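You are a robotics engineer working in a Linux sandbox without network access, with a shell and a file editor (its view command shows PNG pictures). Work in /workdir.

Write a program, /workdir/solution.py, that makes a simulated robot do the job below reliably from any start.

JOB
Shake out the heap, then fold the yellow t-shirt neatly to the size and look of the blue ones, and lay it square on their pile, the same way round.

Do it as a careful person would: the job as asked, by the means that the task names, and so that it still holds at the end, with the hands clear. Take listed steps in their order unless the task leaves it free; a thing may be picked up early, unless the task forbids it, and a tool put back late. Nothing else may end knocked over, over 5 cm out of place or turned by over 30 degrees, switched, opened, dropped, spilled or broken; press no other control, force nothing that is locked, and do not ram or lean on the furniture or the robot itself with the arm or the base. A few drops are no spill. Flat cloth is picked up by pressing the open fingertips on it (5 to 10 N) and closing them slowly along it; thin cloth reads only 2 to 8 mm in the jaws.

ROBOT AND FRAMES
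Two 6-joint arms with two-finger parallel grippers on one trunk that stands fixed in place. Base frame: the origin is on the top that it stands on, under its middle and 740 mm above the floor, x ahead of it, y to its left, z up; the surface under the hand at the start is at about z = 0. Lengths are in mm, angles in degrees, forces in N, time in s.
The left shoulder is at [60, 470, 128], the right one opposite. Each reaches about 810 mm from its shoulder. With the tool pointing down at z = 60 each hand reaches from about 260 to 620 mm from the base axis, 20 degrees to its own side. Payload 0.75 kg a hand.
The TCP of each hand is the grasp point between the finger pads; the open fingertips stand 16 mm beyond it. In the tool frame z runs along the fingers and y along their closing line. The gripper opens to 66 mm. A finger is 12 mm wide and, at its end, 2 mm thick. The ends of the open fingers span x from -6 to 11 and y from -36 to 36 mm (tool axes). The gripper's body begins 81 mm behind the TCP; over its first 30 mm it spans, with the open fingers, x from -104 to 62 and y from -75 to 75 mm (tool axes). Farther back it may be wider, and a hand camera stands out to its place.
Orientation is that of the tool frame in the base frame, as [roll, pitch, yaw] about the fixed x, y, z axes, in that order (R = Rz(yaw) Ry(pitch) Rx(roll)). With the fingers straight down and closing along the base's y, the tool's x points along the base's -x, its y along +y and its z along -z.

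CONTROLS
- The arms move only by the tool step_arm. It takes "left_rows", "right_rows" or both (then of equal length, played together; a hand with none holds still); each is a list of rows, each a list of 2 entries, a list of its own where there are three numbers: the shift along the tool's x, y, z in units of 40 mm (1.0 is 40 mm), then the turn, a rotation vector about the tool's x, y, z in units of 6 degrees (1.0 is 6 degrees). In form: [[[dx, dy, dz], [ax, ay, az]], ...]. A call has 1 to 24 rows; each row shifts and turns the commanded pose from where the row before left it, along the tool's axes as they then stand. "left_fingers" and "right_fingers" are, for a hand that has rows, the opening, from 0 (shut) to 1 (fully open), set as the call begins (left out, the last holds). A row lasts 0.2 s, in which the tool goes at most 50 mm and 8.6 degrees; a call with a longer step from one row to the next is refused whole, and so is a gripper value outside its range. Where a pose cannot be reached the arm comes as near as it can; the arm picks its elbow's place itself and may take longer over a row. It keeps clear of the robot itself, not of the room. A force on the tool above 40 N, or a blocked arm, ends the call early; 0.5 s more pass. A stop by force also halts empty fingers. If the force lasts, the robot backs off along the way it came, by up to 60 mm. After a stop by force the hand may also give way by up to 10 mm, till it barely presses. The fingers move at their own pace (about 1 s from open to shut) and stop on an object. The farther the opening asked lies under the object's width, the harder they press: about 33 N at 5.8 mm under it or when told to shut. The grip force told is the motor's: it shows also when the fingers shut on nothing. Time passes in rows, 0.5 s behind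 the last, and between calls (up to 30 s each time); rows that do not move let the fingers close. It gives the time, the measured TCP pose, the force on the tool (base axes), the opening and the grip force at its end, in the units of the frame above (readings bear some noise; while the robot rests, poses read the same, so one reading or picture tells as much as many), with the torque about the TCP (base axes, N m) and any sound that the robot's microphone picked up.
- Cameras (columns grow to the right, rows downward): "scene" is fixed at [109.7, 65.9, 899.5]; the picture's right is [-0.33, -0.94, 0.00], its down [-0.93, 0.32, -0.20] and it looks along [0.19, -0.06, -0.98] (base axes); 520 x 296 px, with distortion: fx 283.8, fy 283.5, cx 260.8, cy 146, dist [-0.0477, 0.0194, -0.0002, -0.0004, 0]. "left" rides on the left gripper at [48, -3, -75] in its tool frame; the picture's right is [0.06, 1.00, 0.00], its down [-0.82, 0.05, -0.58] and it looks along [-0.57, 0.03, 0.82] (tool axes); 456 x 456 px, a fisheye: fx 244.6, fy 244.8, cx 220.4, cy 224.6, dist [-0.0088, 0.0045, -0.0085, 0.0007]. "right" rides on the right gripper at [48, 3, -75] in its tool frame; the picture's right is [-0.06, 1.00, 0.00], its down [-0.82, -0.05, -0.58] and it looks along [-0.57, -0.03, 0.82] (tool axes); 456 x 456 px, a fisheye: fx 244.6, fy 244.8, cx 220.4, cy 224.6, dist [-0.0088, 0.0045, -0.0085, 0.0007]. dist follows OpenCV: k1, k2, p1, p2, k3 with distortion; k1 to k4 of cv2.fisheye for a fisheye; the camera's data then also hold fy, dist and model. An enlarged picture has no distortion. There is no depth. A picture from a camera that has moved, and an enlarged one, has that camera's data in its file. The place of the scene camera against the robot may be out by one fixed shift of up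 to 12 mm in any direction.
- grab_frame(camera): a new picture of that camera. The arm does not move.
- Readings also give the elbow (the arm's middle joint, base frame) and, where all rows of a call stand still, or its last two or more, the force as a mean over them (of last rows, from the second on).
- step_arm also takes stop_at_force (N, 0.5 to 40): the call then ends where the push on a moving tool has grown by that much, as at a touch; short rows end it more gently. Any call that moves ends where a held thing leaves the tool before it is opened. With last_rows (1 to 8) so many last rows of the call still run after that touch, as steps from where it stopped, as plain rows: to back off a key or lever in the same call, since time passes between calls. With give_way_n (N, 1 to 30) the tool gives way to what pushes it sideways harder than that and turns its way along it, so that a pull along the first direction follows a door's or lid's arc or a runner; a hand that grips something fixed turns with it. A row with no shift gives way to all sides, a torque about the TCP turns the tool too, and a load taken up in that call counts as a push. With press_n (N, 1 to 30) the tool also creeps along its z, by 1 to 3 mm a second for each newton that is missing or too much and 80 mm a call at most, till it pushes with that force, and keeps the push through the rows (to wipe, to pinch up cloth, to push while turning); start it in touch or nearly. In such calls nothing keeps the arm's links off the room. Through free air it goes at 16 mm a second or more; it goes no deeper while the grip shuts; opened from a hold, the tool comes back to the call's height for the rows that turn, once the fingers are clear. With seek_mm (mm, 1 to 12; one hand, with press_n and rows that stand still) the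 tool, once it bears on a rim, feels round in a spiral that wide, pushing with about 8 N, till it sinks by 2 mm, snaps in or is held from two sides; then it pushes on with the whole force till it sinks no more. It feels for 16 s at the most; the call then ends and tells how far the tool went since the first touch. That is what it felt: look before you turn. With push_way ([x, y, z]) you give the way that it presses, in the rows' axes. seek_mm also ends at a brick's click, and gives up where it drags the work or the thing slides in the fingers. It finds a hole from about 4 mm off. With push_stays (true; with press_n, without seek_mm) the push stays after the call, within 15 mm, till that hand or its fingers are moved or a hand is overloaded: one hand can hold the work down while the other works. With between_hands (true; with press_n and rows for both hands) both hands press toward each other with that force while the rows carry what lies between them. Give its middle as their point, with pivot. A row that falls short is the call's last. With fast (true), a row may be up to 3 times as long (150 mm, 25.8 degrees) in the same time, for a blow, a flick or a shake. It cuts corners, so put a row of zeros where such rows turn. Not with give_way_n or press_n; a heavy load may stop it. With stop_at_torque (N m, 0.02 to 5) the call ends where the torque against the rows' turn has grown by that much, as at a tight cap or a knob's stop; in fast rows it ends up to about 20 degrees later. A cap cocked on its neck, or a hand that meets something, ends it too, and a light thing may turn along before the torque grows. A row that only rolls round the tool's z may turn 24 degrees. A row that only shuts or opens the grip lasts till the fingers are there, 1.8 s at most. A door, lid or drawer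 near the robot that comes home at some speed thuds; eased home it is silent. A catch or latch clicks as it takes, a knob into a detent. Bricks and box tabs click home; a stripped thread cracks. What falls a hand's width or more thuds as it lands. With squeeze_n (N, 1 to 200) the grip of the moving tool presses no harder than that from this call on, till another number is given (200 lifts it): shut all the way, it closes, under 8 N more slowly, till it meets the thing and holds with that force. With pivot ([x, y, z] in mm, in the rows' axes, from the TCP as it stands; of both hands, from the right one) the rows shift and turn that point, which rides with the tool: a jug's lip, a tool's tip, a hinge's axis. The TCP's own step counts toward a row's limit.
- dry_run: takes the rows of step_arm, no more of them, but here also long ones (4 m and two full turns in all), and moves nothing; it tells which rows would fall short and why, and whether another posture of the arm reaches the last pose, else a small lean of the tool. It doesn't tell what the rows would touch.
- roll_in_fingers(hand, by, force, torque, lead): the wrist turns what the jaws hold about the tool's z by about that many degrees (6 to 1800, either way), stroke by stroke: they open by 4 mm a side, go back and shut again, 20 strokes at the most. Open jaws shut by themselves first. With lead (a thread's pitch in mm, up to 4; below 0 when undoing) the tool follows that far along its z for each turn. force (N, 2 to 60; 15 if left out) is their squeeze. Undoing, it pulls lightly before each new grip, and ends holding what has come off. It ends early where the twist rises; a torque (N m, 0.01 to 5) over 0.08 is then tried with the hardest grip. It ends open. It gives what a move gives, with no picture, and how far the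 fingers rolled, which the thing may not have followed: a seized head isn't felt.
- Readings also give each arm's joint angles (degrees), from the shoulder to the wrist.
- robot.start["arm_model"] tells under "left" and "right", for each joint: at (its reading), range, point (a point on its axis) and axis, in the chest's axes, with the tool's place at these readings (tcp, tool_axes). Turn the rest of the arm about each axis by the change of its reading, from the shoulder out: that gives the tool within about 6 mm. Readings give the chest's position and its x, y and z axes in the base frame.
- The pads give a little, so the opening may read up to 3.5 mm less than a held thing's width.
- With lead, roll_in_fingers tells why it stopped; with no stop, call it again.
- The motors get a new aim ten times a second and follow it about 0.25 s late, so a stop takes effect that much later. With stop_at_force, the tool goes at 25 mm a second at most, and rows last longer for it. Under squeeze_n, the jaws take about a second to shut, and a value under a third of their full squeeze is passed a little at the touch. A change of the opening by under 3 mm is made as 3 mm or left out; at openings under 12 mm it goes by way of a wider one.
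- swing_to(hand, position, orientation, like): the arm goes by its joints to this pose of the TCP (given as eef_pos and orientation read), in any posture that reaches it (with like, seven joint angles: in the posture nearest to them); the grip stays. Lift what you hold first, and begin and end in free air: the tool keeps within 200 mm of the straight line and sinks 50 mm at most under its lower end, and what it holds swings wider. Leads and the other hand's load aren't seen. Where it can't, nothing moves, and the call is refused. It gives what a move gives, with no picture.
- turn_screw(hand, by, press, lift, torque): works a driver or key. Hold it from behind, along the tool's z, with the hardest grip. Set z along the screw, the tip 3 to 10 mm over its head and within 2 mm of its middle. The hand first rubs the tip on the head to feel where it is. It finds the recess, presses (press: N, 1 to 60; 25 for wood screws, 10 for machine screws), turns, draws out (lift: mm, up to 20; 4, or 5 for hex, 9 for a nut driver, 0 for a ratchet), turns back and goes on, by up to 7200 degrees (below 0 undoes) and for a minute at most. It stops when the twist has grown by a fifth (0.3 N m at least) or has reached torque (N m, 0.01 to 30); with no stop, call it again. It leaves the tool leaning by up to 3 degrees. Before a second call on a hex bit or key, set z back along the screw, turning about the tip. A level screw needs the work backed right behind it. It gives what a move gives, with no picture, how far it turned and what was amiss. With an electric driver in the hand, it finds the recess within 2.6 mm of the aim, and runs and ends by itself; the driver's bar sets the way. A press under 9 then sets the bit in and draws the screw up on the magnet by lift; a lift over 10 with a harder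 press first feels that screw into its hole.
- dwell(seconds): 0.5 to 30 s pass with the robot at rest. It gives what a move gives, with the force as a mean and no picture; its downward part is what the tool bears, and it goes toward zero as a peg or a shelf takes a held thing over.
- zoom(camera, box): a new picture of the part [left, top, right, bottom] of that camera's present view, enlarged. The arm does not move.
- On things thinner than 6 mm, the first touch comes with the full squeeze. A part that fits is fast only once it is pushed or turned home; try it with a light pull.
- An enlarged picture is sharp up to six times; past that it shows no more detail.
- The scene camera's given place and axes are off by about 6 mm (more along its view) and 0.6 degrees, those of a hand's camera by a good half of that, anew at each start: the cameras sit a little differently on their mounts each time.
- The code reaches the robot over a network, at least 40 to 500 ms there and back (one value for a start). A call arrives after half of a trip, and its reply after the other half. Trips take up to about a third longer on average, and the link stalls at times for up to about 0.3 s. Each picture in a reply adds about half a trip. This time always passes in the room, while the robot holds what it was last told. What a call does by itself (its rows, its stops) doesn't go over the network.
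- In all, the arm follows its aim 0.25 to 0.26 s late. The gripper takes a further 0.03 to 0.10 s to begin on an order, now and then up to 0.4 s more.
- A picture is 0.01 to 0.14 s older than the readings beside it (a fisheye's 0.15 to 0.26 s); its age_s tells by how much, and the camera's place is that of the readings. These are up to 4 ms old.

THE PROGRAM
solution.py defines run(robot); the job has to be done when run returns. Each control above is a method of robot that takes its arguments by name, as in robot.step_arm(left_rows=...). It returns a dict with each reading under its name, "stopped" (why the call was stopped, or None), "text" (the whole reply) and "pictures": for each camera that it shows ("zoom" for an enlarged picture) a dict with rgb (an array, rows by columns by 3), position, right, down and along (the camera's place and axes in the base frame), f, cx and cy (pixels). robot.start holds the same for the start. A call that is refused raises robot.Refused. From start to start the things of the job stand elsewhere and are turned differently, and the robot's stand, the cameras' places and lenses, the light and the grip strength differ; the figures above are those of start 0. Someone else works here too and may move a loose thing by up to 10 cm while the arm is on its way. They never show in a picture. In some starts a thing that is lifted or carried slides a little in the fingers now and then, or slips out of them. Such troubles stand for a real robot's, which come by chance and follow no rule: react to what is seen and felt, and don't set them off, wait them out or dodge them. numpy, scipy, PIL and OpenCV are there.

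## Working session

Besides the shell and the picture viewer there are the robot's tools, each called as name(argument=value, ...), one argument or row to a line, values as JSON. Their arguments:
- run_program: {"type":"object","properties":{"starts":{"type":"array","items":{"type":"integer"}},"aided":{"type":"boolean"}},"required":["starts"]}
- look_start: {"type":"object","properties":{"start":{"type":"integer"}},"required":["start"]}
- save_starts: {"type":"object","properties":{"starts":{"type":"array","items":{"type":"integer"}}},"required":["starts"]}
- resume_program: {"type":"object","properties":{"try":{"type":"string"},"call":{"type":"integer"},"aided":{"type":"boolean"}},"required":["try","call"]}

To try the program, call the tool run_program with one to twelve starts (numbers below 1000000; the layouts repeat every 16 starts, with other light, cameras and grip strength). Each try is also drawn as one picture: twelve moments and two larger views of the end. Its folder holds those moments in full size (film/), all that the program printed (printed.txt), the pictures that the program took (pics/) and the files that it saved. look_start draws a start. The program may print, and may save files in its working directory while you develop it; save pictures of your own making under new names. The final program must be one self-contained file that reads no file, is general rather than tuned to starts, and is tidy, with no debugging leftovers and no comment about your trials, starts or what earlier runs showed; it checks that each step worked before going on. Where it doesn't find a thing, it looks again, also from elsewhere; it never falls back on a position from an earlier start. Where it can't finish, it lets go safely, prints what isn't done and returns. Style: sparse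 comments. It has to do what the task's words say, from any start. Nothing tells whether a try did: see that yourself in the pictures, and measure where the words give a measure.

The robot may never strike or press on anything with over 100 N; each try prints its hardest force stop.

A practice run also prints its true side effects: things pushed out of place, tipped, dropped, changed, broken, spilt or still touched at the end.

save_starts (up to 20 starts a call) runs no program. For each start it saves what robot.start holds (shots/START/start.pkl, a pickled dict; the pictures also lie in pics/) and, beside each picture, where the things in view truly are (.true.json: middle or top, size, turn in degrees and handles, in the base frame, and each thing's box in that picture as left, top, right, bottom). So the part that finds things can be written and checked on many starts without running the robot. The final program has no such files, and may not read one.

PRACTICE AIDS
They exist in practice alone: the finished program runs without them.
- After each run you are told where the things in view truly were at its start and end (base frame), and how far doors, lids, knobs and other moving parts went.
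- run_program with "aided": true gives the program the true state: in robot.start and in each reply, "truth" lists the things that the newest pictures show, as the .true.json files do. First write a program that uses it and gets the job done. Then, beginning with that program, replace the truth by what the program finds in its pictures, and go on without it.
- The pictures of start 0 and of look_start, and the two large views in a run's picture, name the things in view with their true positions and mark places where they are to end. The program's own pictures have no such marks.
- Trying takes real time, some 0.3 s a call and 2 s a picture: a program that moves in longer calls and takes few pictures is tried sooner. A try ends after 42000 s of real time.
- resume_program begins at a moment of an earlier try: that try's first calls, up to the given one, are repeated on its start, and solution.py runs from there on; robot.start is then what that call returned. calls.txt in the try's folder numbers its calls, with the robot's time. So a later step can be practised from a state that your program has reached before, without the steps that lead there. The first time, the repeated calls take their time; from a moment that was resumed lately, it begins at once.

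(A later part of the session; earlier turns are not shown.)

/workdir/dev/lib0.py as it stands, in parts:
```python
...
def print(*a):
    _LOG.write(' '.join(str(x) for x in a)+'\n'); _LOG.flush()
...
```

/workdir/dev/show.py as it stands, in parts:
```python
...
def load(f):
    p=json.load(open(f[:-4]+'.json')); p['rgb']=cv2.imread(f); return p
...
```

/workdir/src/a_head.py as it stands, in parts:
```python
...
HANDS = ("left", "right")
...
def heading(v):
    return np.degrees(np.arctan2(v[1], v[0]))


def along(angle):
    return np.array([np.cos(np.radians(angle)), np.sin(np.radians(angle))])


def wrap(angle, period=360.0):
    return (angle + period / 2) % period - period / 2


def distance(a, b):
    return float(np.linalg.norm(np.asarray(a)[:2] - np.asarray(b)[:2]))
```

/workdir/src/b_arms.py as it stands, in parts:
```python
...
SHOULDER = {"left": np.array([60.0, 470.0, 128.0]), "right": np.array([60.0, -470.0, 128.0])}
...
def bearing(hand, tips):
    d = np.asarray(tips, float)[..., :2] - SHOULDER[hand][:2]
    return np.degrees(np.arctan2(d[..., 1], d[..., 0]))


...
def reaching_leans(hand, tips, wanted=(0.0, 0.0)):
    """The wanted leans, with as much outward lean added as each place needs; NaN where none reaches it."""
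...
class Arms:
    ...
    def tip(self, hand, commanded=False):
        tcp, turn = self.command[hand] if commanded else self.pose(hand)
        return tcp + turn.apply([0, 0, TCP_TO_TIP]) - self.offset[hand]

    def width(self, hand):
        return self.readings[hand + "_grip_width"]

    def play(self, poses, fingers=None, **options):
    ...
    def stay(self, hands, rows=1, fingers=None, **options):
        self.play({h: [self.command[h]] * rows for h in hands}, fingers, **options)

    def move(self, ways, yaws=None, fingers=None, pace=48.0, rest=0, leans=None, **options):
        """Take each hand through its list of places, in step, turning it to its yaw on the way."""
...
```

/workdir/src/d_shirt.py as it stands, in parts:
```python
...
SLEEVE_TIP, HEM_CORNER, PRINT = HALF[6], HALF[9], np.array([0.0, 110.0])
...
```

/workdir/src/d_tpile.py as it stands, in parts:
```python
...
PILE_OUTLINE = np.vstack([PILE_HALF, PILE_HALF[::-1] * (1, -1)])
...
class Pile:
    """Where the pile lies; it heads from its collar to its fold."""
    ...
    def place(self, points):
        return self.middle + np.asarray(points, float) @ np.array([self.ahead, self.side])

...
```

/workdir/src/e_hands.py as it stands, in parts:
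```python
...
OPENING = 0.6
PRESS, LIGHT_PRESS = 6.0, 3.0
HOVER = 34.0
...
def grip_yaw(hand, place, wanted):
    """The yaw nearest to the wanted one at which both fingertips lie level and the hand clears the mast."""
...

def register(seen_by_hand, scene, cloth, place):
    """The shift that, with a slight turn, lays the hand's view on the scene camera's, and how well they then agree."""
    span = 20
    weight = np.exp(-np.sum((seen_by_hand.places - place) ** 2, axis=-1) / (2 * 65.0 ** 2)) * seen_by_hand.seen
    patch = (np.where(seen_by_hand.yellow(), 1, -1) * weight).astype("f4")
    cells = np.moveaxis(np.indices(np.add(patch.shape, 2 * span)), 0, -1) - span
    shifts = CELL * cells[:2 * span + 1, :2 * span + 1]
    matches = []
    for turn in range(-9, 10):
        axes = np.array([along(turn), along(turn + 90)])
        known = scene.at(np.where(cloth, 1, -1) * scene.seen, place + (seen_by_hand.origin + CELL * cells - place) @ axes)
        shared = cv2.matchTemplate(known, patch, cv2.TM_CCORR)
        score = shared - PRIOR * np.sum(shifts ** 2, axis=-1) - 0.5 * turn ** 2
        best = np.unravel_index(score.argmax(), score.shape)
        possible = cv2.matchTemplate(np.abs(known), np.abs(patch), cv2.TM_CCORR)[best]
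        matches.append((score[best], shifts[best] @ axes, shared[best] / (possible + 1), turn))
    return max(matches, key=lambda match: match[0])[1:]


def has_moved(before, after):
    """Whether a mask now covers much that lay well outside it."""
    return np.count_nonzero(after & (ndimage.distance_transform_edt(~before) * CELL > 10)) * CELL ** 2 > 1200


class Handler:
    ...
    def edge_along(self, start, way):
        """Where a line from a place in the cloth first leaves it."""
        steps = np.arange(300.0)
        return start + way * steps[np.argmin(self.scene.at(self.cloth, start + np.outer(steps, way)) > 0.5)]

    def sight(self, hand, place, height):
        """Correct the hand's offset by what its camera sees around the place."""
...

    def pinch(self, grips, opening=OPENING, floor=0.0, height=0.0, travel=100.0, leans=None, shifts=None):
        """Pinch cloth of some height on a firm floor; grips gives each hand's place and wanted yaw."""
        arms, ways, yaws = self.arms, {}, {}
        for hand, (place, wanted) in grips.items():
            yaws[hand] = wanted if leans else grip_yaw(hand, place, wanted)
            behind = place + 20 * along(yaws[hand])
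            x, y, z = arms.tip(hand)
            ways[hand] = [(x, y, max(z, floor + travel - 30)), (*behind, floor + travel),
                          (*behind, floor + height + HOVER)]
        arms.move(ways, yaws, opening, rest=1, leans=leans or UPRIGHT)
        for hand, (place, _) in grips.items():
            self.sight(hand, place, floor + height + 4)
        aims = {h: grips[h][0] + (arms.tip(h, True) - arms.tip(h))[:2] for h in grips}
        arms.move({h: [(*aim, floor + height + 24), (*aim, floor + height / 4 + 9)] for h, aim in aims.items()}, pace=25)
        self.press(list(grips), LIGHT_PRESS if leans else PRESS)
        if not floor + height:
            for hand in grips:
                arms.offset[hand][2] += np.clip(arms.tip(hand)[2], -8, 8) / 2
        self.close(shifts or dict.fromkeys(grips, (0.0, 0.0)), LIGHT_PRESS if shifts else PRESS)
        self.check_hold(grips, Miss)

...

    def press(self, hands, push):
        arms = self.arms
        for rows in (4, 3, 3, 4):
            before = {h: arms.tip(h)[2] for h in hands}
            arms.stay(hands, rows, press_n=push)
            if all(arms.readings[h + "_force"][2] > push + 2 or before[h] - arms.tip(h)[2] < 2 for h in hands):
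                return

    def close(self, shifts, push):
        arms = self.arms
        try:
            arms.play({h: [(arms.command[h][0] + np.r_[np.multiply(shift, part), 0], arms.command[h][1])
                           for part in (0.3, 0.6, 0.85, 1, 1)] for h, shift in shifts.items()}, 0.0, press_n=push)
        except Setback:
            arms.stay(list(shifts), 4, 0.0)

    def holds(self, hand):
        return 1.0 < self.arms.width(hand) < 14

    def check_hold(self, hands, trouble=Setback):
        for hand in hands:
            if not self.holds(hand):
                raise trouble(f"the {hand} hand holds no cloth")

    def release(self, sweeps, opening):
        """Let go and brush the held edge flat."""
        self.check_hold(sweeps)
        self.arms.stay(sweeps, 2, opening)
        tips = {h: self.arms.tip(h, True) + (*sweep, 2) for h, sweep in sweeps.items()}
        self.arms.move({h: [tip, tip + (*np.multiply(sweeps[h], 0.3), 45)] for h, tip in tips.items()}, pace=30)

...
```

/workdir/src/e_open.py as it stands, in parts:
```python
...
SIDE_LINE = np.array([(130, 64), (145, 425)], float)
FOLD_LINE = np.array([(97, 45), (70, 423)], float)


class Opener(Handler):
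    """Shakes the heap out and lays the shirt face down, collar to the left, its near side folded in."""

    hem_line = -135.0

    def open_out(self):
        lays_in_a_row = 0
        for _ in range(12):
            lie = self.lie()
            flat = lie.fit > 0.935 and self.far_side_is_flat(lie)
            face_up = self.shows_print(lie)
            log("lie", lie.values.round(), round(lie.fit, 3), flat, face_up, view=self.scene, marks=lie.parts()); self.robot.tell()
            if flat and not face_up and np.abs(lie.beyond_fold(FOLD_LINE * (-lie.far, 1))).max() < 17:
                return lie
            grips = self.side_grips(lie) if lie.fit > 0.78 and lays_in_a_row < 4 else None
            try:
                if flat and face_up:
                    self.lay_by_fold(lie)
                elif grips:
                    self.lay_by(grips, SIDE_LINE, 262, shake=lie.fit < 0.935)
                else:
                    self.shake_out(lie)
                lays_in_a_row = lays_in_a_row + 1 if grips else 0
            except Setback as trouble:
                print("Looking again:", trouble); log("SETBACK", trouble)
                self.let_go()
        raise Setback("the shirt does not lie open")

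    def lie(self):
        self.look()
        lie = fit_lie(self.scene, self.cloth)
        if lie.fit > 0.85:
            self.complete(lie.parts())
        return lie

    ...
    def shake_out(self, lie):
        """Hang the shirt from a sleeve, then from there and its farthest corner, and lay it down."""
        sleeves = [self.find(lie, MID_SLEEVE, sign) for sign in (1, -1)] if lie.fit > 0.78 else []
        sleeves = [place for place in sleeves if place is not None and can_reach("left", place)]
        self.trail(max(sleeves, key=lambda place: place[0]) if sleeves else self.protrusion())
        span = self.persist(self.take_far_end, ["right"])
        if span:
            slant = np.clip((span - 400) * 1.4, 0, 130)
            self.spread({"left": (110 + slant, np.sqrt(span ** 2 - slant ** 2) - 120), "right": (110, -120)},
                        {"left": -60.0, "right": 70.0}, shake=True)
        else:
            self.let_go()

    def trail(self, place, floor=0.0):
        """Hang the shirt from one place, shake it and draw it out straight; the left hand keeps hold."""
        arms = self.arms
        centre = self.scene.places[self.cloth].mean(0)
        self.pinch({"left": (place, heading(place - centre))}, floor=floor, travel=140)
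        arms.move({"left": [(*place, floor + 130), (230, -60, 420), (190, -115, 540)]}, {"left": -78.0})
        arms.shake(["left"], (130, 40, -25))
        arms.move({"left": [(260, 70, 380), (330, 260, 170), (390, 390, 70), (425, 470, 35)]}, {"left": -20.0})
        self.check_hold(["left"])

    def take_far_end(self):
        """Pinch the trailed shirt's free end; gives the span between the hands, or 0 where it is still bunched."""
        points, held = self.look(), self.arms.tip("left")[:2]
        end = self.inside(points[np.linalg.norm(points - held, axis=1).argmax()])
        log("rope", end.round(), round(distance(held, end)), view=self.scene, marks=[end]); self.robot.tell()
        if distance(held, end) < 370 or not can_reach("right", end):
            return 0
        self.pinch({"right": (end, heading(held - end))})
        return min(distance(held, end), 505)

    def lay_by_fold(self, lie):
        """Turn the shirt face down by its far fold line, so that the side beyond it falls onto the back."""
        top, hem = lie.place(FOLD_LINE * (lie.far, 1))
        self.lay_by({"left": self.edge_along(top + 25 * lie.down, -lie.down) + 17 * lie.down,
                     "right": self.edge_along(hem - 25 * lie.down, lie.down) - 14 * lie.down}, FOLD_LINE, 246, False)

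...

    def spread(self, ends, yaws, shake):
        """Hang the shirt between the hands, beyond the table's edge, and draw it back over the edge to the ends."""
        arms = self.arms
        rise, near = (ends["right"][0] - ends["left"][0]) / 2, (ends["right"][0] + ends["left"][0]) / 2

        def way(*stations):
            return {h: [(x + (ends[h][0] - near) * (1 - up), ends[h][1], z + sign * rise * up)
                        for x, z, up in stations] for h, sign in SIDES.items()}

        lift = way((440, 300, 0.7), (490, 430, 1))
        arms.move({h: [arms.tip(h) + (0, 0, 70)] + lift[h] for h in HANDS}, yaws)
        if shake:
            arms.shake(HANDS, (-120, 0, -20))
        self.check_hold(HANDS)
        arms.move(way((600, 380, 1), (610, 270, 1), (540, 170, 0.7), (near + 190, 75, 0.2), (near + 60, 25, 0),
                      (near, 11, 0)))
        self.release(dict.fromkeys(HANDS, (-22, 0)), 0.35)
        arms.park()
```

View /workdir/tmp/m.png

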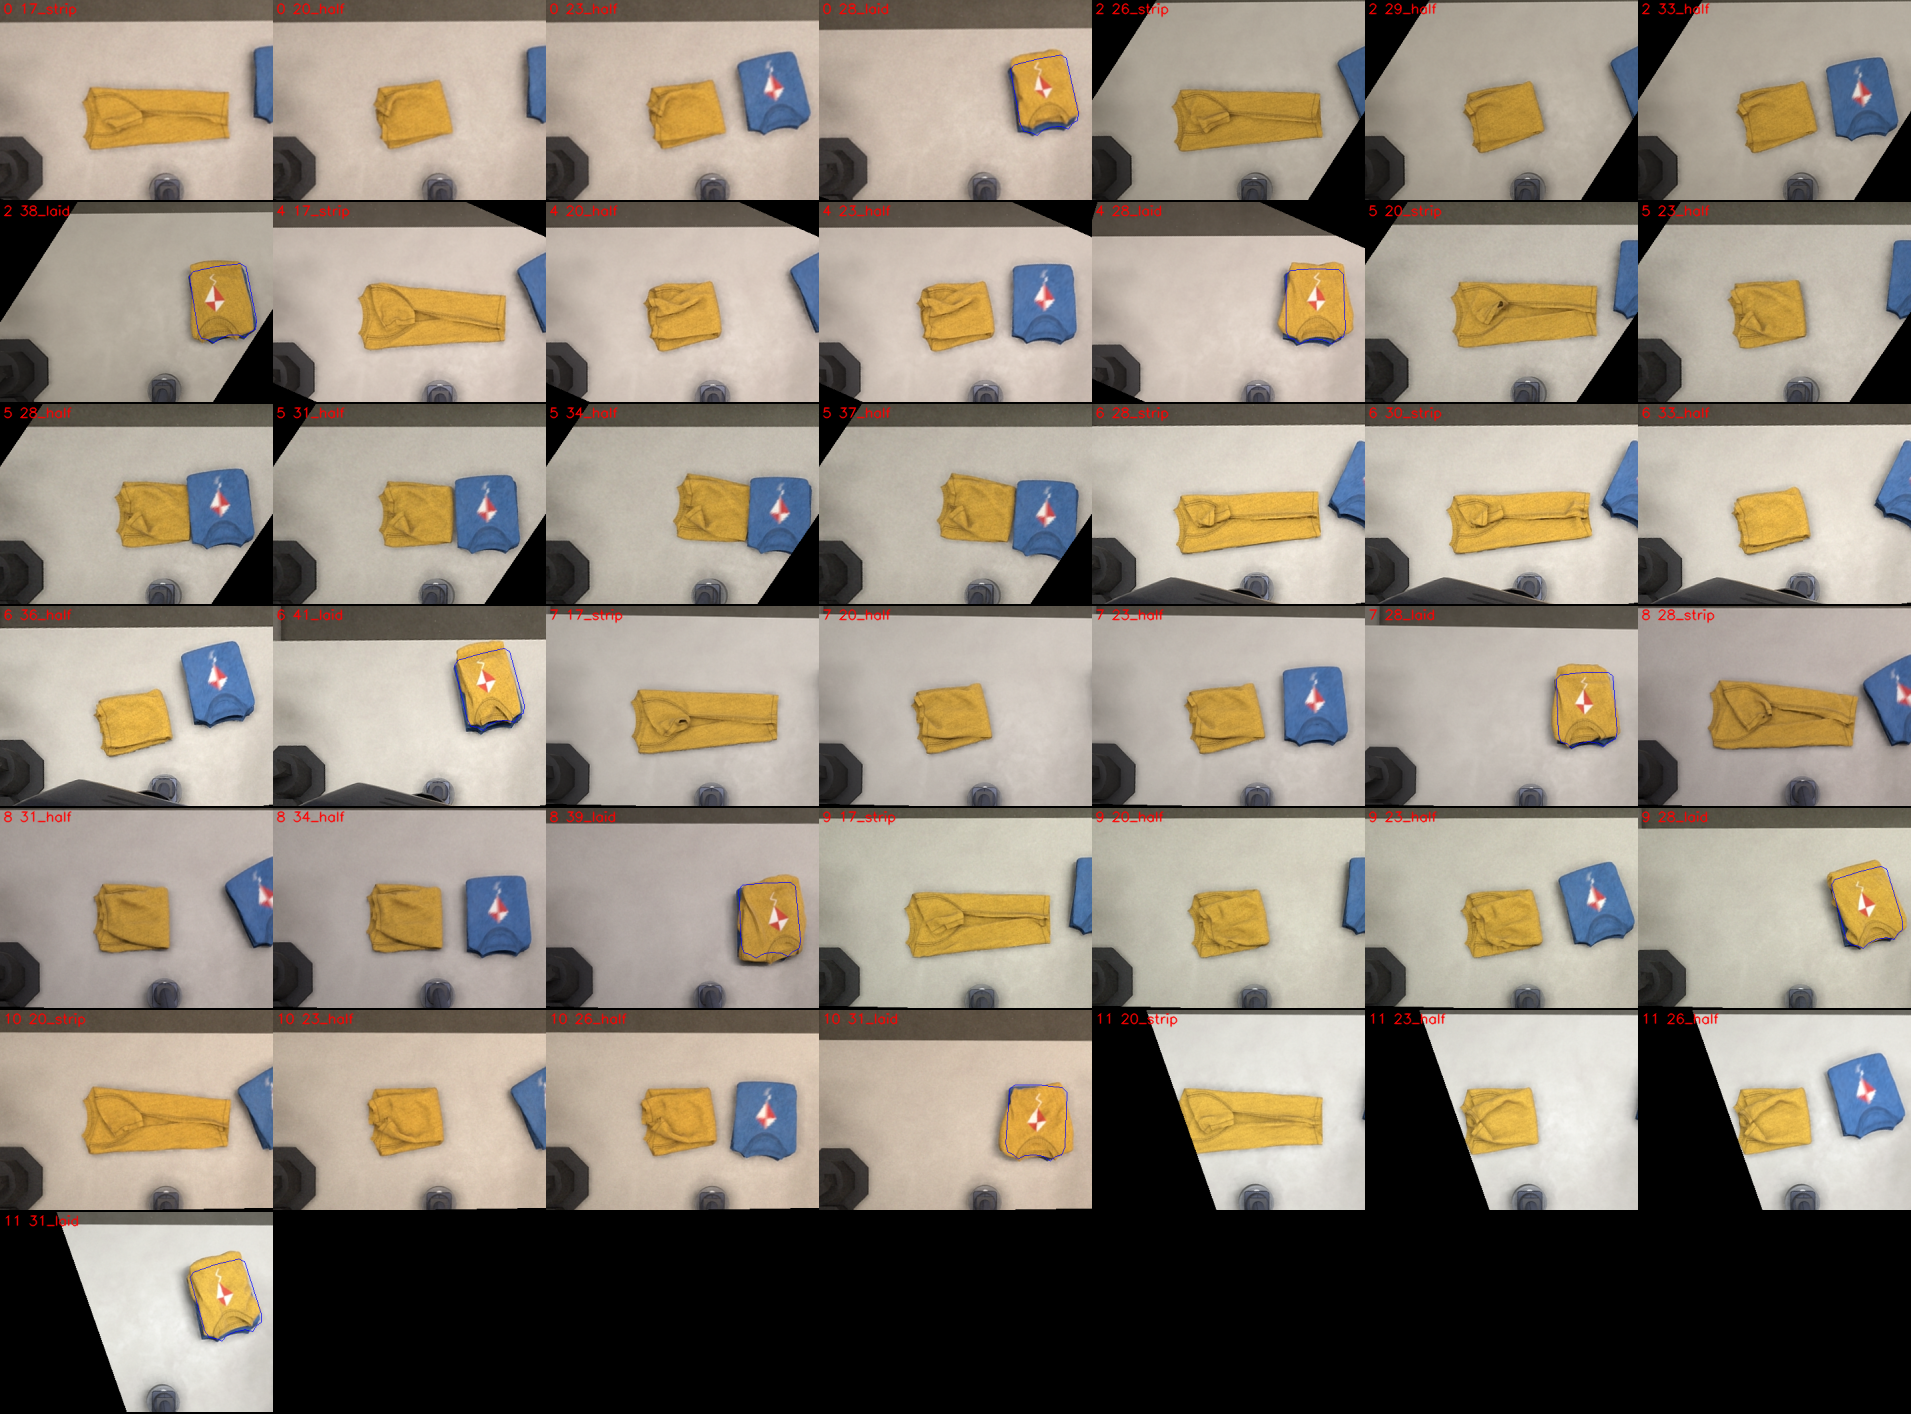

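View /workdir/runs/030_start0/film.png

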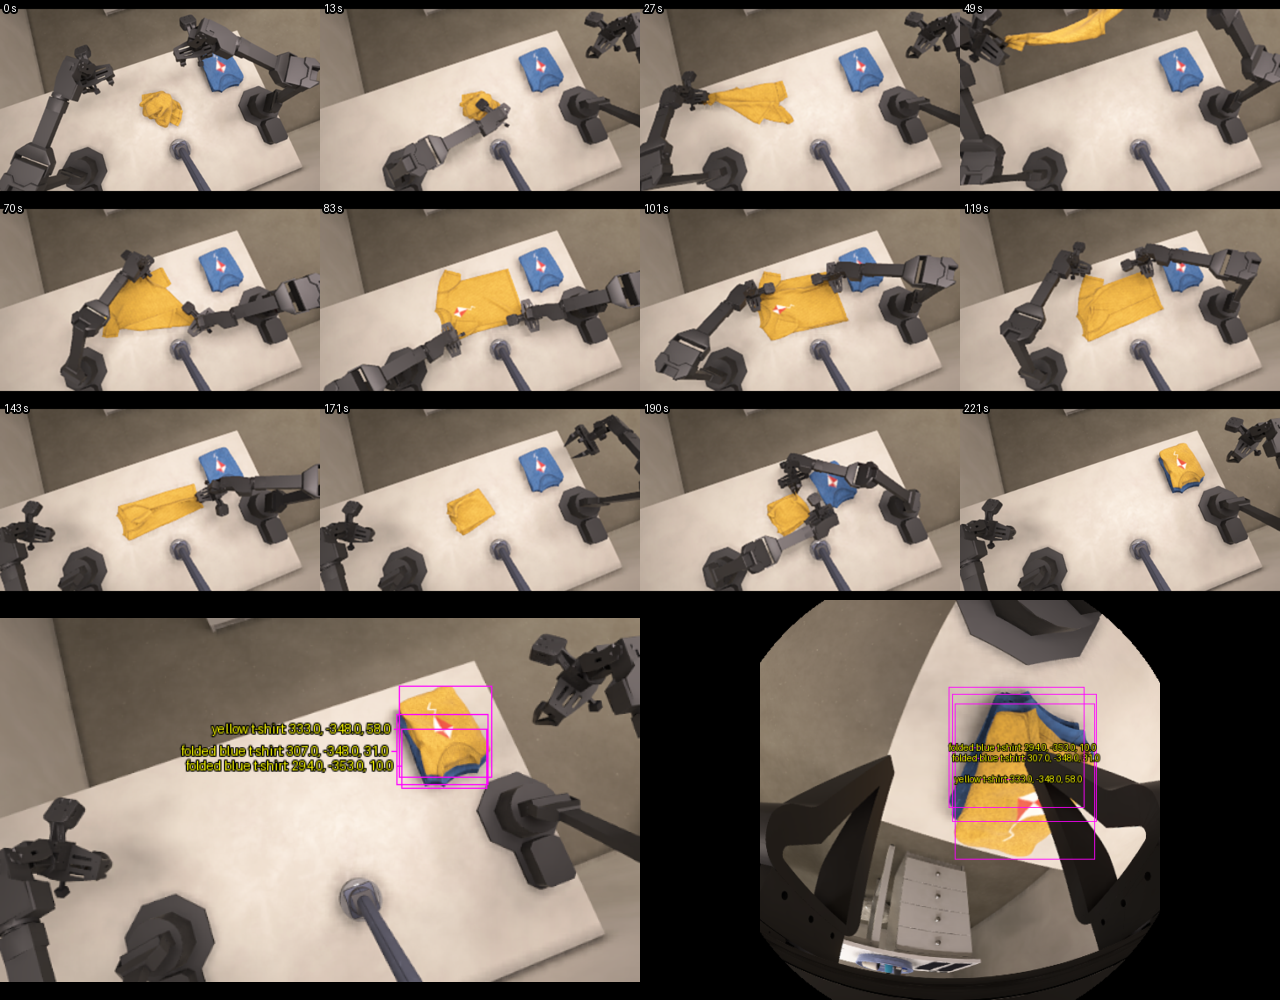

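```bash
cd /workdir; cat > tmp/pl.py <<'E'
import json,sys,os,pickle
src=''.join(open(f'/workdir/src/{f}').read() for f in sorted(os.listdir('/workdir/src')) if f.endswith('.py'))
def log(*a,**k): pass
exec(src)
for n in list(range(32)):
    T=json.load(open(f'shots/{n}/pics/000_scene.true.json'))['things']; B=sorted([t for t in T if 'blue' in t['name']],key=lambda t:-t['centre'][2])
    S=pickle.load(open(f'shots/{n}/start.pkl','rb'))
    if not B: print(n,'none'); continue
    P=[Pile(*t['centre'][:2],t['yaw']-90) for t in B]; O=np.vstack([p.place(PILE_OUTLINE) for p in P])
    print(n,len(B),P[0].middle,P[0].angle,'left edge',O[:,1].max().round(),'at x',O[O[:,1].argmax(),0].round(),'xmax',O[:,0].max().round(),'to shoulder',np.linalg.norm(O-SHOULDER['right'][:2],axis=1).min().round(),'cam',np.round(S['pictures']['scene']['position']))
E
python3 tmp/pl.py; cat dev/lib0.py | head -60
```

```text
0 2 [ 310. -349.] 3.0 left edge -258.0 at x 400.0 xmax 422.0 to shoulder 141.0 cam [110.  66. 900.]
1 2 [ 339. -425.] -9.0 left edge -321.0 at x 277.0 xmax 457.0 to shoulder 150.0 cam [ 58. 180. 837.]
2 2 [ 305. -359.] 25.0 left edge -241.0 at x 355.0 xmax 433.0 to shoulder 151.0 cam [116. -76. 857.]
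3 2 [ 325. -299.] 21.0 left edge -185.0 at x 383.0 xmax 452.0 to shoulder 183.0 cam [ 94.  59. 885.]
4 2 [ 308. -346.] 27.0 left edge -226.0 at x 354.0 xmax 437.0 to shoulder 160.0 cam [ 47.  23. 867.]
5 2 [ 330. -344.] -5.0 left edge -246.0 at x 261.0 xmax 444.0 to shoulder 167.0 cam [  49. -146.  845.]
6 2 [ 305. -332.] -24.0 left edge -219.0 at x 252.0 xmax 433.0 to shoulder 153.0 cam [-99. -27. 807.]
7 2 [ 304. -425.] 10.0 left edge -324.0 at x 383.0 xmax 423.0 to shoulder 130.0 cam [ -9. -19. 839.]
8 2 [ 268. -294.] 33.0 left edge -170.0 at x 301.0 xmax 398.0 to shoulder 147.0 cam [-73.  38. 808.]
9 2 [ 307. -360.] -4.0 left edge -263.0 at x 237.0 xmax 420.0 to shoulder 140.0 cam [ 41.  15. 842.]
10 2 [ 283. -318.] 28.0 left edge -197.0 at x 327.0 xmax 412.0 to shoulder 144.0 cam [ 99.   4. 902.]
11 2 [ 316. -422.] -11.0 left edge -317.0 at x 260.0 xmax 436.0 to shoulder 128.0 cam [145.  67. 860.]
12 2 [ 323. -369.] -18.0 left edge -260.0 at x 255.0 xmax 448.0 to shoulder 147.0 cam [ 57. 101. 849.]
13 2 [ 273. -326.] 3.0 left edge -235.0 at x 363.0 xmax 385.0 to shoulder 121.0 cam [ 37.  95. 837.]
14 2 [ 325. -353.] -2.0 left edge -258.0 at x 253.0 xmax 436.0 to shoulder 158.0 cam [ -66. -132. 1186.]
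15 2 [ 254. -301.] -4.0 left edge -205.0 at x 184.0 xmax 367.0 to shoulder 127.0 cam [ 49.  30. 871.]
16 2 [ 310. -349.] 3.0 left edge -258.0 at x 400.0 xmax 422.0 to shoulder 141.0 cam [ 80. -14. 867.]
17 2 [ 339. -425.] -9.0 left edge -321.0 at x 278.0 xmax 457.0 to shoulder 151.0 cam [ -8. -42. 859.]
18 2 [ 305. -359.] 25.0 left edge -241.0 at x 355.0 xmax 433.0 to shoulder 151.0 cam [ 36.  66. 824.]
19 2 [ 325. -299.] 21.0 left edge -185.0 at x 383.0 xmax 452.0 to shoulder 183.0 cam [  45. -145.  828.]
20 2 [ 308. -346.] 27.0 left edge -226.0 at x 354.0 xmax 437.0 to shoulder 160.0 cam [ -20. -116.  837.]
21 2 [ 330. -344.] -5.0 left edge -246.0 at x 261.0 xmax 444.0 to shoulder 167.0 cam [-69. -45. 852.]
22 2 [ 305. -332.] -24.0 left edge -219.0 at x 252.0 xmax 433.0 to shoulder 153.0 cam [ 94.  87. 885.]
23 2 [ 304. -425.] 10.0 left edge -324.0 at x 383.0 xmax 423.0 to shoulder 130.0 cam [ 11.  55. 837.]
24 2 [ 268. -294.] 33.0 left edge -170.0 at x 301.0 xmax 398.0 to shoulder 147.0 cam [ 49.  21. 853.]
25 2 [ 306. -360.] -4.0 left edge -263.0 at x 236.0 xmax 419.0 to shoulder 140.0 cam [110.  32. 849.]
26 2 [ 283. -318.] 28.0 left edge -197.0 at x 327.0 xmax 412.0 to shoulder 145.0 cam [ 97.   7. 872.]
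27 2 [ 316. -422.] -11.0 left edge -317.0 at x 260.0 xmax 436.0 to shoulder 128.0 cam [ 98.  72. 846.]
28 2 [ 323. -369.] -18.0 left edge -261.0 at x 255.0 xmax 448.0 to shoulder 147.0 cam [ 58.  -8. 862.]
29 2 [ 273. -326.] 3.0 left edge -235.0 at x 363.0 xmax 385.0 to shoulder 121.0 cam [ 79. 190. 822.]
30 2 [ 325. -353.] -2.0 left edge -258.0 at x 253.0 xmax 436.0 to shoulder 158.0 cam [113.  39. 888.]
31 2 [ 254. -301.] -4.0 left edge -205.0 at x 184.0 xmax 367.0 to shoulder 127.0 cam [ 44. -28. 849.]
import time, pickle
import numpy as np, cv2
from scipy.spatial.transform import Rotation as Rot, Slerp

HANDS=('left','right')
SH={'left':np.array([60.,470,128]),'right':np.array([60.,-470,128])}
L1,L2,L3=305.9,300.,200.
def unit(v):
    v=np.asarray(v,float); return v/(np.linalg.norm(v)+1e-12)
def joints(hand,p,R):
    d=np.asarray(p,float)-L3*R[:,2]-SH[hand]
    az=np.arctan2(d[1],d[0]); rho=np.hypot(d[0],d[1]); D=np.hypot(rho,d[2])
    c=(L1*L1+D*D-L2*L2)/(2*L1*D)
    a=np.arccos(np.clip(c,-1,1)); e1=np.arctan2(d[2],rho)+a
    el=np.arctan2(d[2]-L1*np.sin(e1),rho-L1*np.cos(e1))
    q2=90-np.degrees(e1)-11.3; q4=90-q2-np.degrees(el)
    f=np.array([np.cos(el)*np.cos(az),np.cos(el)*np.sin(az),np.sin(el)])
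    n=np.array([-np.sin(az),np.cos(az),0]); u=np.cross(f,n)
    z=R[:,2]; q6=np.arccos(np.clip(z@f,-1,1)); q5=np.arctan2(z@n,-z@u)
    if abs(q5)>np.pi/2+0.3: q5-=np.sign(q5)*np.pi; q6=-q6
    n2=n*np.cos(q5)+u*np.sin(q5)
    q7=np.arctan2(np.cross(n2,R[:,1])@z,n2@R[:,1])
    return dict(D=D,az=np.degrees(az),q2=q2,q4=q4,q5=np.degrees(q5),q6=np.degrees(q6),q7=np.degrees(q7))
def pose_R(hand,p,tilt=0.,roll=0.):
    """tool leaning outward by tilt in the arm's plane, rolled about its own axis"""
    d=np.asarray(p,float)-SH[hand]; az=np.degrees(np.arctan2(d[1],d[0]))
    return Rot.from_euler('ZYZ',[az,180-tilt,roll],degrees=True).as_matrix()
def down_R(yaw=0.):
    return Rot.from_euler('ZY',[yaw,180],degrees=True).as_matrix()

class Rig:
    def __init__(s,robot):
        s.robot=robot; s.r=dict(robot.start); s.cmd={}
        for h in HANDS: s.sync(h)
        s.n=0
    def pos(s,h): return np.array(s.r[h+'_eef_pos'],float)
    def rot(s,h): return Rot.from_euler('xyz',s.r[h+'_orientation'],degrees=True).as_matrix()
    def sync(s,h): s.cmd[h]=(s.pos(h),s.rot(h))
    def call(s,name,**k):
        t=time.time(); r=getattr(s.robot,name)(**k); s.n+=1
        s.r.update({a:b for a,b in r.items() if b is not None}); s.r['stopped']=r.get('stopped')
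        s.real=time.time()-t
        return r
    def rows(s,h,poses):
        p0,R0=s.cmd[h]; out=[]
        for p,R in poses:
            out.append([(R0.T@(p-p0)/40).tolist(),(np.degrees(Rot.from_matrix(R0.T@R).as_rotvec())/6).tolist()])
            p0,R0=p,R
        s.cmd[h]=(p0,R0)
        return out
    def play(s,paths,fingers={},**k):
        n=len(next(iter(paths.values())))
        for i in range(0,n,24):
            a=dict(k)
            for h,ps in paths.items():
                a[h+'_rows']=s.rows(h,ps[i:i+24])
                if h in fingers: a[h+'_fingers']=fingers[h]
            r=s.call('step_arm',**a)
            if r.get('stopped') or 'press_n' in k:
                for h in paths: s.sync(h)
```

```bash
cd /workdir; grep -h "lie \[" runs/030_start*/log.txt | awk '$NF=="False" && $(NF-1)=="True"' ; for s in 0 2 4 5 6 7 8 9 10 11; do grep -A1 "strip" runs/030_start$s/log.txt | tail -2 | cut -c1-250; done
```

```text
<v14> lie [224.  33. 271.   3.  81.] 0.974 True False
<v14> lie [229.  31. 272.   3.  84.] 0.978 True False
<v14> lie [239.  36. 267.   5.  89.] 0.962 True False
<v17> lie [242.  33. 267.   6.  87.] 0.972 True False
<v14> lie [237.  32. 270. 364.  79.] 0.969 True False
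<v17> lie [241.  28. 271.   4.  77.] 0.977 True False
<v15> lie [250.  26. 267. 361. 143.] 0.95 True False
<v23> lie [216.  36. 273.   2.  77.] 0.96 True False
<v14> lie [233.  24. 270.   3.  86.] 0.96 True False
<v14> lie [240.  25. 270.   4.  86.] 0.976 True False
<v17> lie [244.  22. 272.   4.  86.] 0.982 True False
<v14> lie [234.  33. 269.  -3. 126.] 0.972 True False
<v22> lie [215.  34. 273.   2.  69.] 0.976 True False
<v25> lie [217.  34. 274. 363.  66.] 0.982 True False
<v14> lie [233.  27. 270.   6.  85.] 0.974 True False
<v14> lie [260.  68. 266.   7. 106.] 0.964 True False
<v22> lie [244.  69. 265.   5.  92.] 0.967 True False
<v25> lie [245.  66. 266.   6.  88.] 0.974 True False
<v14> lie [230.  25. 272.   3.  80.] 0.978 True False
<v17> strip 439 [182, 165, 142] 2.2
    truth {'own_corners': [[213, -181, 16], [236, -176, 6], [275, 163, 7], [198, 150, 8]], 'neck': [215, 234, 2], 'lies_open': 0.47, 'top_z': 31, 'corners': [[291, -190, 6], [307, 223, 9], [125, 227, 7], [152, -190, 7]]}
<v26> strip 445 [181, 160, 138] 1.4
    truth {'own_corners': [[204, -182, 17], [238, -183, 17], [277, 153, 9], [174, 152, 11]], 'neck': [198, 230, 2], 'lies_open': 0.46, 'top_z': 34, 'corners': [[279, -192, 3], [293, 220, 2], [119, 224, 11], [151, -198, 5]]}
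<v17> strip 439 [196, 168, 142] 4.0
    truth {'own_corners': [[206, -182, 20], [252, -179, 8], [294, 168, 10], [203, 152, 21]], 'neck': [243, 224, 2], 'lies_open': 0.47, 'top_z': 34, 'corners': [[296, -197, 11], [327, 214, 1], [146, 219, 9], [165, -194, 9]]}
<v20> strip 435 [193, 174, 151] 2.1
    truth {'own_corners': [[253, -196, 13], [245, -179, 5], [290, 167, 11], [208, 131, 18]], 'neck': [239, 223, 2], 'lies_open': 0.49, 'top_z': 54, 'corners': [[319, -199, 10], [326, 211, 8], [141, 213, 14], [170, -199, 3]]}
<v30> strip 430 [173, 154, 139] 3.0
    truth {'own_corners': [[233, -170, 12], [256, -163, 11], [281, 175, 11], [190, 136, 28]], 'neck': [198, 236, 2], 'lies_open': 0.45, 'top_z': 36, 'corners': [[296, -181, 2], [283, 231, 1], [118, 228, 10], [167, -187, 10]]}
<v17> strip 440 [188, 165, 142] 1.8
    truth {'own_corners': [[239, -186, 21], [262, -168, 5], [274, 166, 8], [195, 141, 12]], 'neck': [242, 232, 2], 'lies_open': 0.48, 'top_z': 49, 'corners': [[313, -193, 7], [325, 226, 6], [138, 220, 8], [184, -192, 4]]}
<v28> strip 442 [202, 183, 154] 2.8
    truth {'own_corners': [[221, -154, 14], [229, -129, 6], [275, 216, 9], [200, 154, 25]], 'neck': [252, 262, 2], 'lies_open': 0.5, 'top_z': 34, 'corners': [[334, 245, 3], [147, 261, 10], [145, -149, 9], [286, -166, 12]]}
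<v17> strip 436 [191, 170, 147] 1.7
    truth {'own_corners': [[253, -201, 21], [255, -186, 6], [286, 156, 12], [203, 146, 12]], 'neck': [230, 216, 2], 'lies_open': 0.49, 'top_z': 31, 'corners': [[314, -205, 13], [322, 207, 6], [133, 203, 17], [172, -208, 5]]}
<v20> strip 444 [195, 174, 147] 2.7
    truth {'own_corners': [[231, -179, 17], [245, -166, 7], [288, 189, 9], [203, 150, 27]], 'neck': [250, 236, 2], 'lies_open': 0.49, 'top_z': 29, 'corners': [[342, 218, 8], [143, 227, 7], [167, -176, 4], [306, -189, 3]]}
<v20> strip 440 [192, 168, 146] 4.5
    truth {'own_corners': [[238, -186, 21], [240, -182, 8], [296, 168, 5], [204, 147, 22]], 'neck': [232, 226, 2], 'lies_open': 0.48, 'top_z': 29, 'corners': [[305, -197, 2], [331, 211, 10], [141, 219, 5], [166, -198, 8]]}
```

```bash
cd /workdir; cp -r src src_v2; python3 - <<'E'
import re
p='src/e_hands.py'; s=open(p).read()
s=s.replace('''def register(seen_by_hand''','''class Grip:
    """Where the open fingertips come down, how the hand stands, and how it sweeps and presses while closing."""

    def __init__(self, place, yaw, lean, sweep, push):
        self.place, self.yaw, self.lean, self.sweep, self.push = place, yaw, lean, sweep, push


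def ridge(hand, place, way):
    """A grip that pinches up a ridge of cloth, along the way if the hand can turn so."""
    return Grip(place, grip_yaw(hand, place, way), np.zeros(2), np.zeros(2), PRESS)


def scoop(hand, edge, inward, yaw, lean, opening=OPENING):
    """A grip on all layers at an edge: the outer finger comes down beside them and sweeps in beneath."""
    half = 33 * opening
    place = edge + inward * (half - 14)
    outward = along(yaw) * np.sign(along(yaw) @ along(bearing(hand, place)))
    leans = lean + np.outer(np.arange(55), outward)
    lacking = np.linalg.norm(reaching_leans(hand, [(*place, 14)] * len(leans), leans) - leans, axis=1)
    return Grip(place, yaw, leans[np.argmax(lacking < 0.5)], inward * half, LIGHT_PRESS)


def register(seen_by_hand''')
a=s.index('        shared = cv2.matchTemplate(known, patch'); b=s.index('def has_moved')
s=s[:a]+'''        shared = cv2.matchTemplate(known, patch, cv2.TM_CCORR)
        possible = cv2.matchTemplate(np.abs(known), np.abs(patch), cv2.TM_CCORR)
        score = shared - 0.9 * possible - 0.06 * np.sum(shifts ** 2, axis=-1) - 0.5 * turn ** 2
        best = np.unravel_index(score.argmax(), score.shape)
        matches.append((score[best], shifts[best] @ axes, shared[best] / (possible[best] + 1)))
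    return max(matches, key=lambda match: match[0])[1:]


'''+s[b:]
a=s.index('    def pinch('); b=s.index('    def press(')
s=s[:a]+'''    def pinch(self, grips, opening=OPENING, floor=0.0, height=0.0, travel=100.0):
        """Take hold of cloth of some height on a firm floor, each hand with its grip."""
        arms, ways = self.arms, {}
        for hand, grip in grips.items():
            beyond = grip.place + 20 * along(grip.yaw)
            x, y, z = arms.tip(hand)
            ways[hand] = [(x, y, max(z, floor + travel - 30)), (*beyond, floor + travel),
                          (*beyond, floor + height + HOVER)]
        arms.move(ways, {h: grip.yaw for h, grip in grips.items()}, opening, rest=1,
                  leans={h: grip.lean for h, grip in grips.items()})
        for hand, grip in grips.items():
            self.sight(hand, grip.place, floor + height + 4)
        aims = {h: grip.place + (arms.tip(h, True) - arms.tip(h))[:2] for h, grip in grips.items()}
        arms.move({h: [(*aim, floor + height + 24), (*aim, floor + height / 4 + 9)] for h, aim in aims.items()}, pace=25)
        for push in sorted({grip.push for grip in grips.values()}):
            sweeps = {h: grip.sweep for h, grip in grips.items() if grip.push == push}
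            self.press(sweeps, push)
            for hand in sweeps:
                if push == PRESS and not floor:
                    arms.offset[hand][2] += np.clip(arms.tip(hand)[2], -8, 8) / 2
            self.close(sweeps, push)
        self.check_hold(grips, Miss)

'''+s[b:]
a=s.index('    def close('); b=s.index('    def holds(')
s=s[:a]+'''    def close(self, sweeps, push):
        arms = self.arms
        try:
            arms.play({h: [(arms.command[h][0] + np.r_[sweep * part, 0], arms.command[h][1])
                           for part in (0.3, 0.6, 0.85, 1, 1)] for h, sweep in sweeps.items()}, 0.0, press_n=push)
        except Setback:
            arms.stay(sweeps, 4, 0.0)

'''+s[b:]
s=s.replace("return 1.0 < self.arms.width(hand) < 14","return 0.6 < self.arms.width(hand) < 14")
open(p,'w').write(s)

p='src/e_open.py'; s=open(p).read()
s=s.replace("FOLD_LINE = np.array([(97, 45), (70, 423)], float)","FOLD_LINE = np.array([(93, 45), (87, 411)], float)")
s=s.replace("    hem_line = -135.0\n","    hem_line = -200.0\n")
s=s.replace(".max() < 17:",".max() < 14:")
s=s.replace("self.lay_by(grips, SIDE_LINE, 262, shake=lie.fit < 0.935)","self.lay_by_side(grips, shake=lie.fit < 0.935)")
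s=s.replace('''self.pinch({"left": (place, heading(place - centre))}, floor''','''self.pinch({"left": ridge("left", place, heading(place - centre))}, floor''')
s=s.replace('''self.pinch({"right": (end, heading(held - end))})''','''self.pinch({"right": ridge("right", end, heading(held - end))})''')
s=s.replace('''                        {"left": -60.0, "right": 70.0}, shake=True)''','''                        {"left": -60.0, "right": 70.0}, shake=True)''')
a=s.index('    def lay_by_fold('); b=s.index('    def spread(')
s=s[:a]+'''    def lay_by_side(self, places, shake):
        """Lay the shirt out flat by a shoulder and the hem's corner below it."""
        way = heading(places["right"] - places["left"])
        self.lay_by({h: ridge(h, place, way) for h, place in places.items()}, SIDE_LINE, 262, shake)

    def lay_by_fold(self, lie):
        """Turn the shirt face down by its far fold line, so that the side beyond it falls onto the back."""
        top, hem = lie.place(FOLD_LINE * (lie.far, 1))
        out, down = lie.across * lie.far, lie.down
        hem = self.edge_along(self.edge_along(hem, out) - out * (HEM_CORNER[0] - FOLD_LINE[1, 0]), down)
        self.lay_by({"left": ridge("left", self.edge_along(top + 25 * down, -down) + 17 * down, heading(down)),
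                     "right": scoop("right", hem, -down, heading(out), -8 * down)}, FOLD_LINE, 244, False)

    def lay_by(self, grips, line, middle, shake):
        """Hold the shirt by a line from shoulder to hem and lay it out with its middle at that distance ahead."""
        top, hem = (grips[h].place + grips[h].sweep for h in HANDS)
        log("lay", top.round(), hem.round(), round(distance(top, hem)), view=self.scene, marks=[top, hem])
        self.pinch(grips)
        span = np.clip(distance(top, hem) - distance(*line), 0, 12) + line[1, 1] - line[0, 1] - 4
        end = self.hem_line + HEM_CORNER[1] - line[1, 1]
        ends = {"left": np.array([middle - line[0, 0], end + span]), "right": np.array([middle - line[1, 0], end])}
        turn = wrap(heading(ends["right"] - ends["left"]) - heading(hem - top))
        self.spread(ends, {h: self.arms.yaw[h] + turn for h in HANDS}, shake,
                    {h: (0, -24) if grip.sweep.any() else BRUSH for h, grip in grips.items()})

'''+s[b:]
s=s.replace("    def spread(self, ends, yaws, shake):","    def spread(self, ends, yaws, shake, sweeps):")
s=s.replace('''{"left": -60.0, "right": 70.0}, shake=True)''','''{"left": -60.0, "right": 70.0}, True, dict.fromkeys(HANDS, BRUSH))''')
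s=s.replace("self.release(dict.fromkeys(HANDS, (-22, 0)), 0.35)","self.release(sweeps, 0.35)")
s=s.replace("\n\nclass Opener","BRUSH = (-22, 0)\n\n\nclass Opener").replace("float)\nBRUSH","float)\nBRUSH")
open(p,'w').write(s)
E
sed -n 1,16p src/e_open.py; grep -h "F\[.*w0\.[0-9]" runs/030_start*/log.txt | head -20
```

```text
# ---------------------------------------------------------------- opening the shirt out

# Points of the shirt's outline, each with the way that the outline faces there.
SHOULDER_SEAM = ((138, 49), (0.5, -0.87))
MID_SLEEVE = ((190, 80), (0.55, -0.83))
HEM_TIP = (HEM_CORNER, (0.71, 0.71))
# The lines by which the shirt is held: along its side, and along a side's fold.
SIDE_LINE = np.array([(130, 64), (145, 425)], float)
FOLD_LINE = np.array([(93, 45), (87, 411)], float)
BRUSH = (-22, 0)


class Opener(Handler):
    """Shakes the heap out and lays the shirt face down, collar to the left, its near side folded in."""
  [61 t=119.3 +67] 13r  L[212 168  37] F[0 0 3] w0.9 g32.8 R[ 228 -152   38] F[1 1 3] w2.5 g33.3 
  [57 t=120.8 +29] 5r P L[461 129  20] F[3 0 4] w0.0 g26.0 R[ 374 -164   18] F[5 4 6] w2.0 g32.6 
  [56 t=128.6 +39] 5r P L[458 140  17] F[4 0 5] w0.0 g15.3 R[ 373 -175   18] F[5 3 6] w2.4 g22.1 
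  [58 t=132.5 +31] 5r P L[458 132  18] F[1 1 5] w0.0 g16.5 R[ 382 -165   18] F[6 3 6] w2.0 g20.8 
  [115 t=234.6 +28] 5r P L[172 -56  53] F[  5 -12   9] w0.0 g15.1 R[327 -38  46] F[-10 -10   5] w0.0 g16.5 
  [133 t=263.6 +22] 5r P L[154 -82  53] F[  2 -12   8] w0.0 g16.0 R[334 -94  46] F[-6 -8  4] w0.0 g15.7 
  [87 t=187.1 +32] 5r P L[409 161  17] F[0 3 6] w0.0 g23.5 R[ 354 -168   19] F[6 3 6] w1.9 g33.5 
  [107 t=220.5 +17] 5r P R[ 229 -179   22] F[-1 -5  1] w0.0 g17.6 
  [88 t=173.9 +23] 5r P L[470 139  19] F[ 5 -3  5] w0.0 g24.3 R[ 351 -150   20] F[6 5 6] w2.4 g30.9 
```

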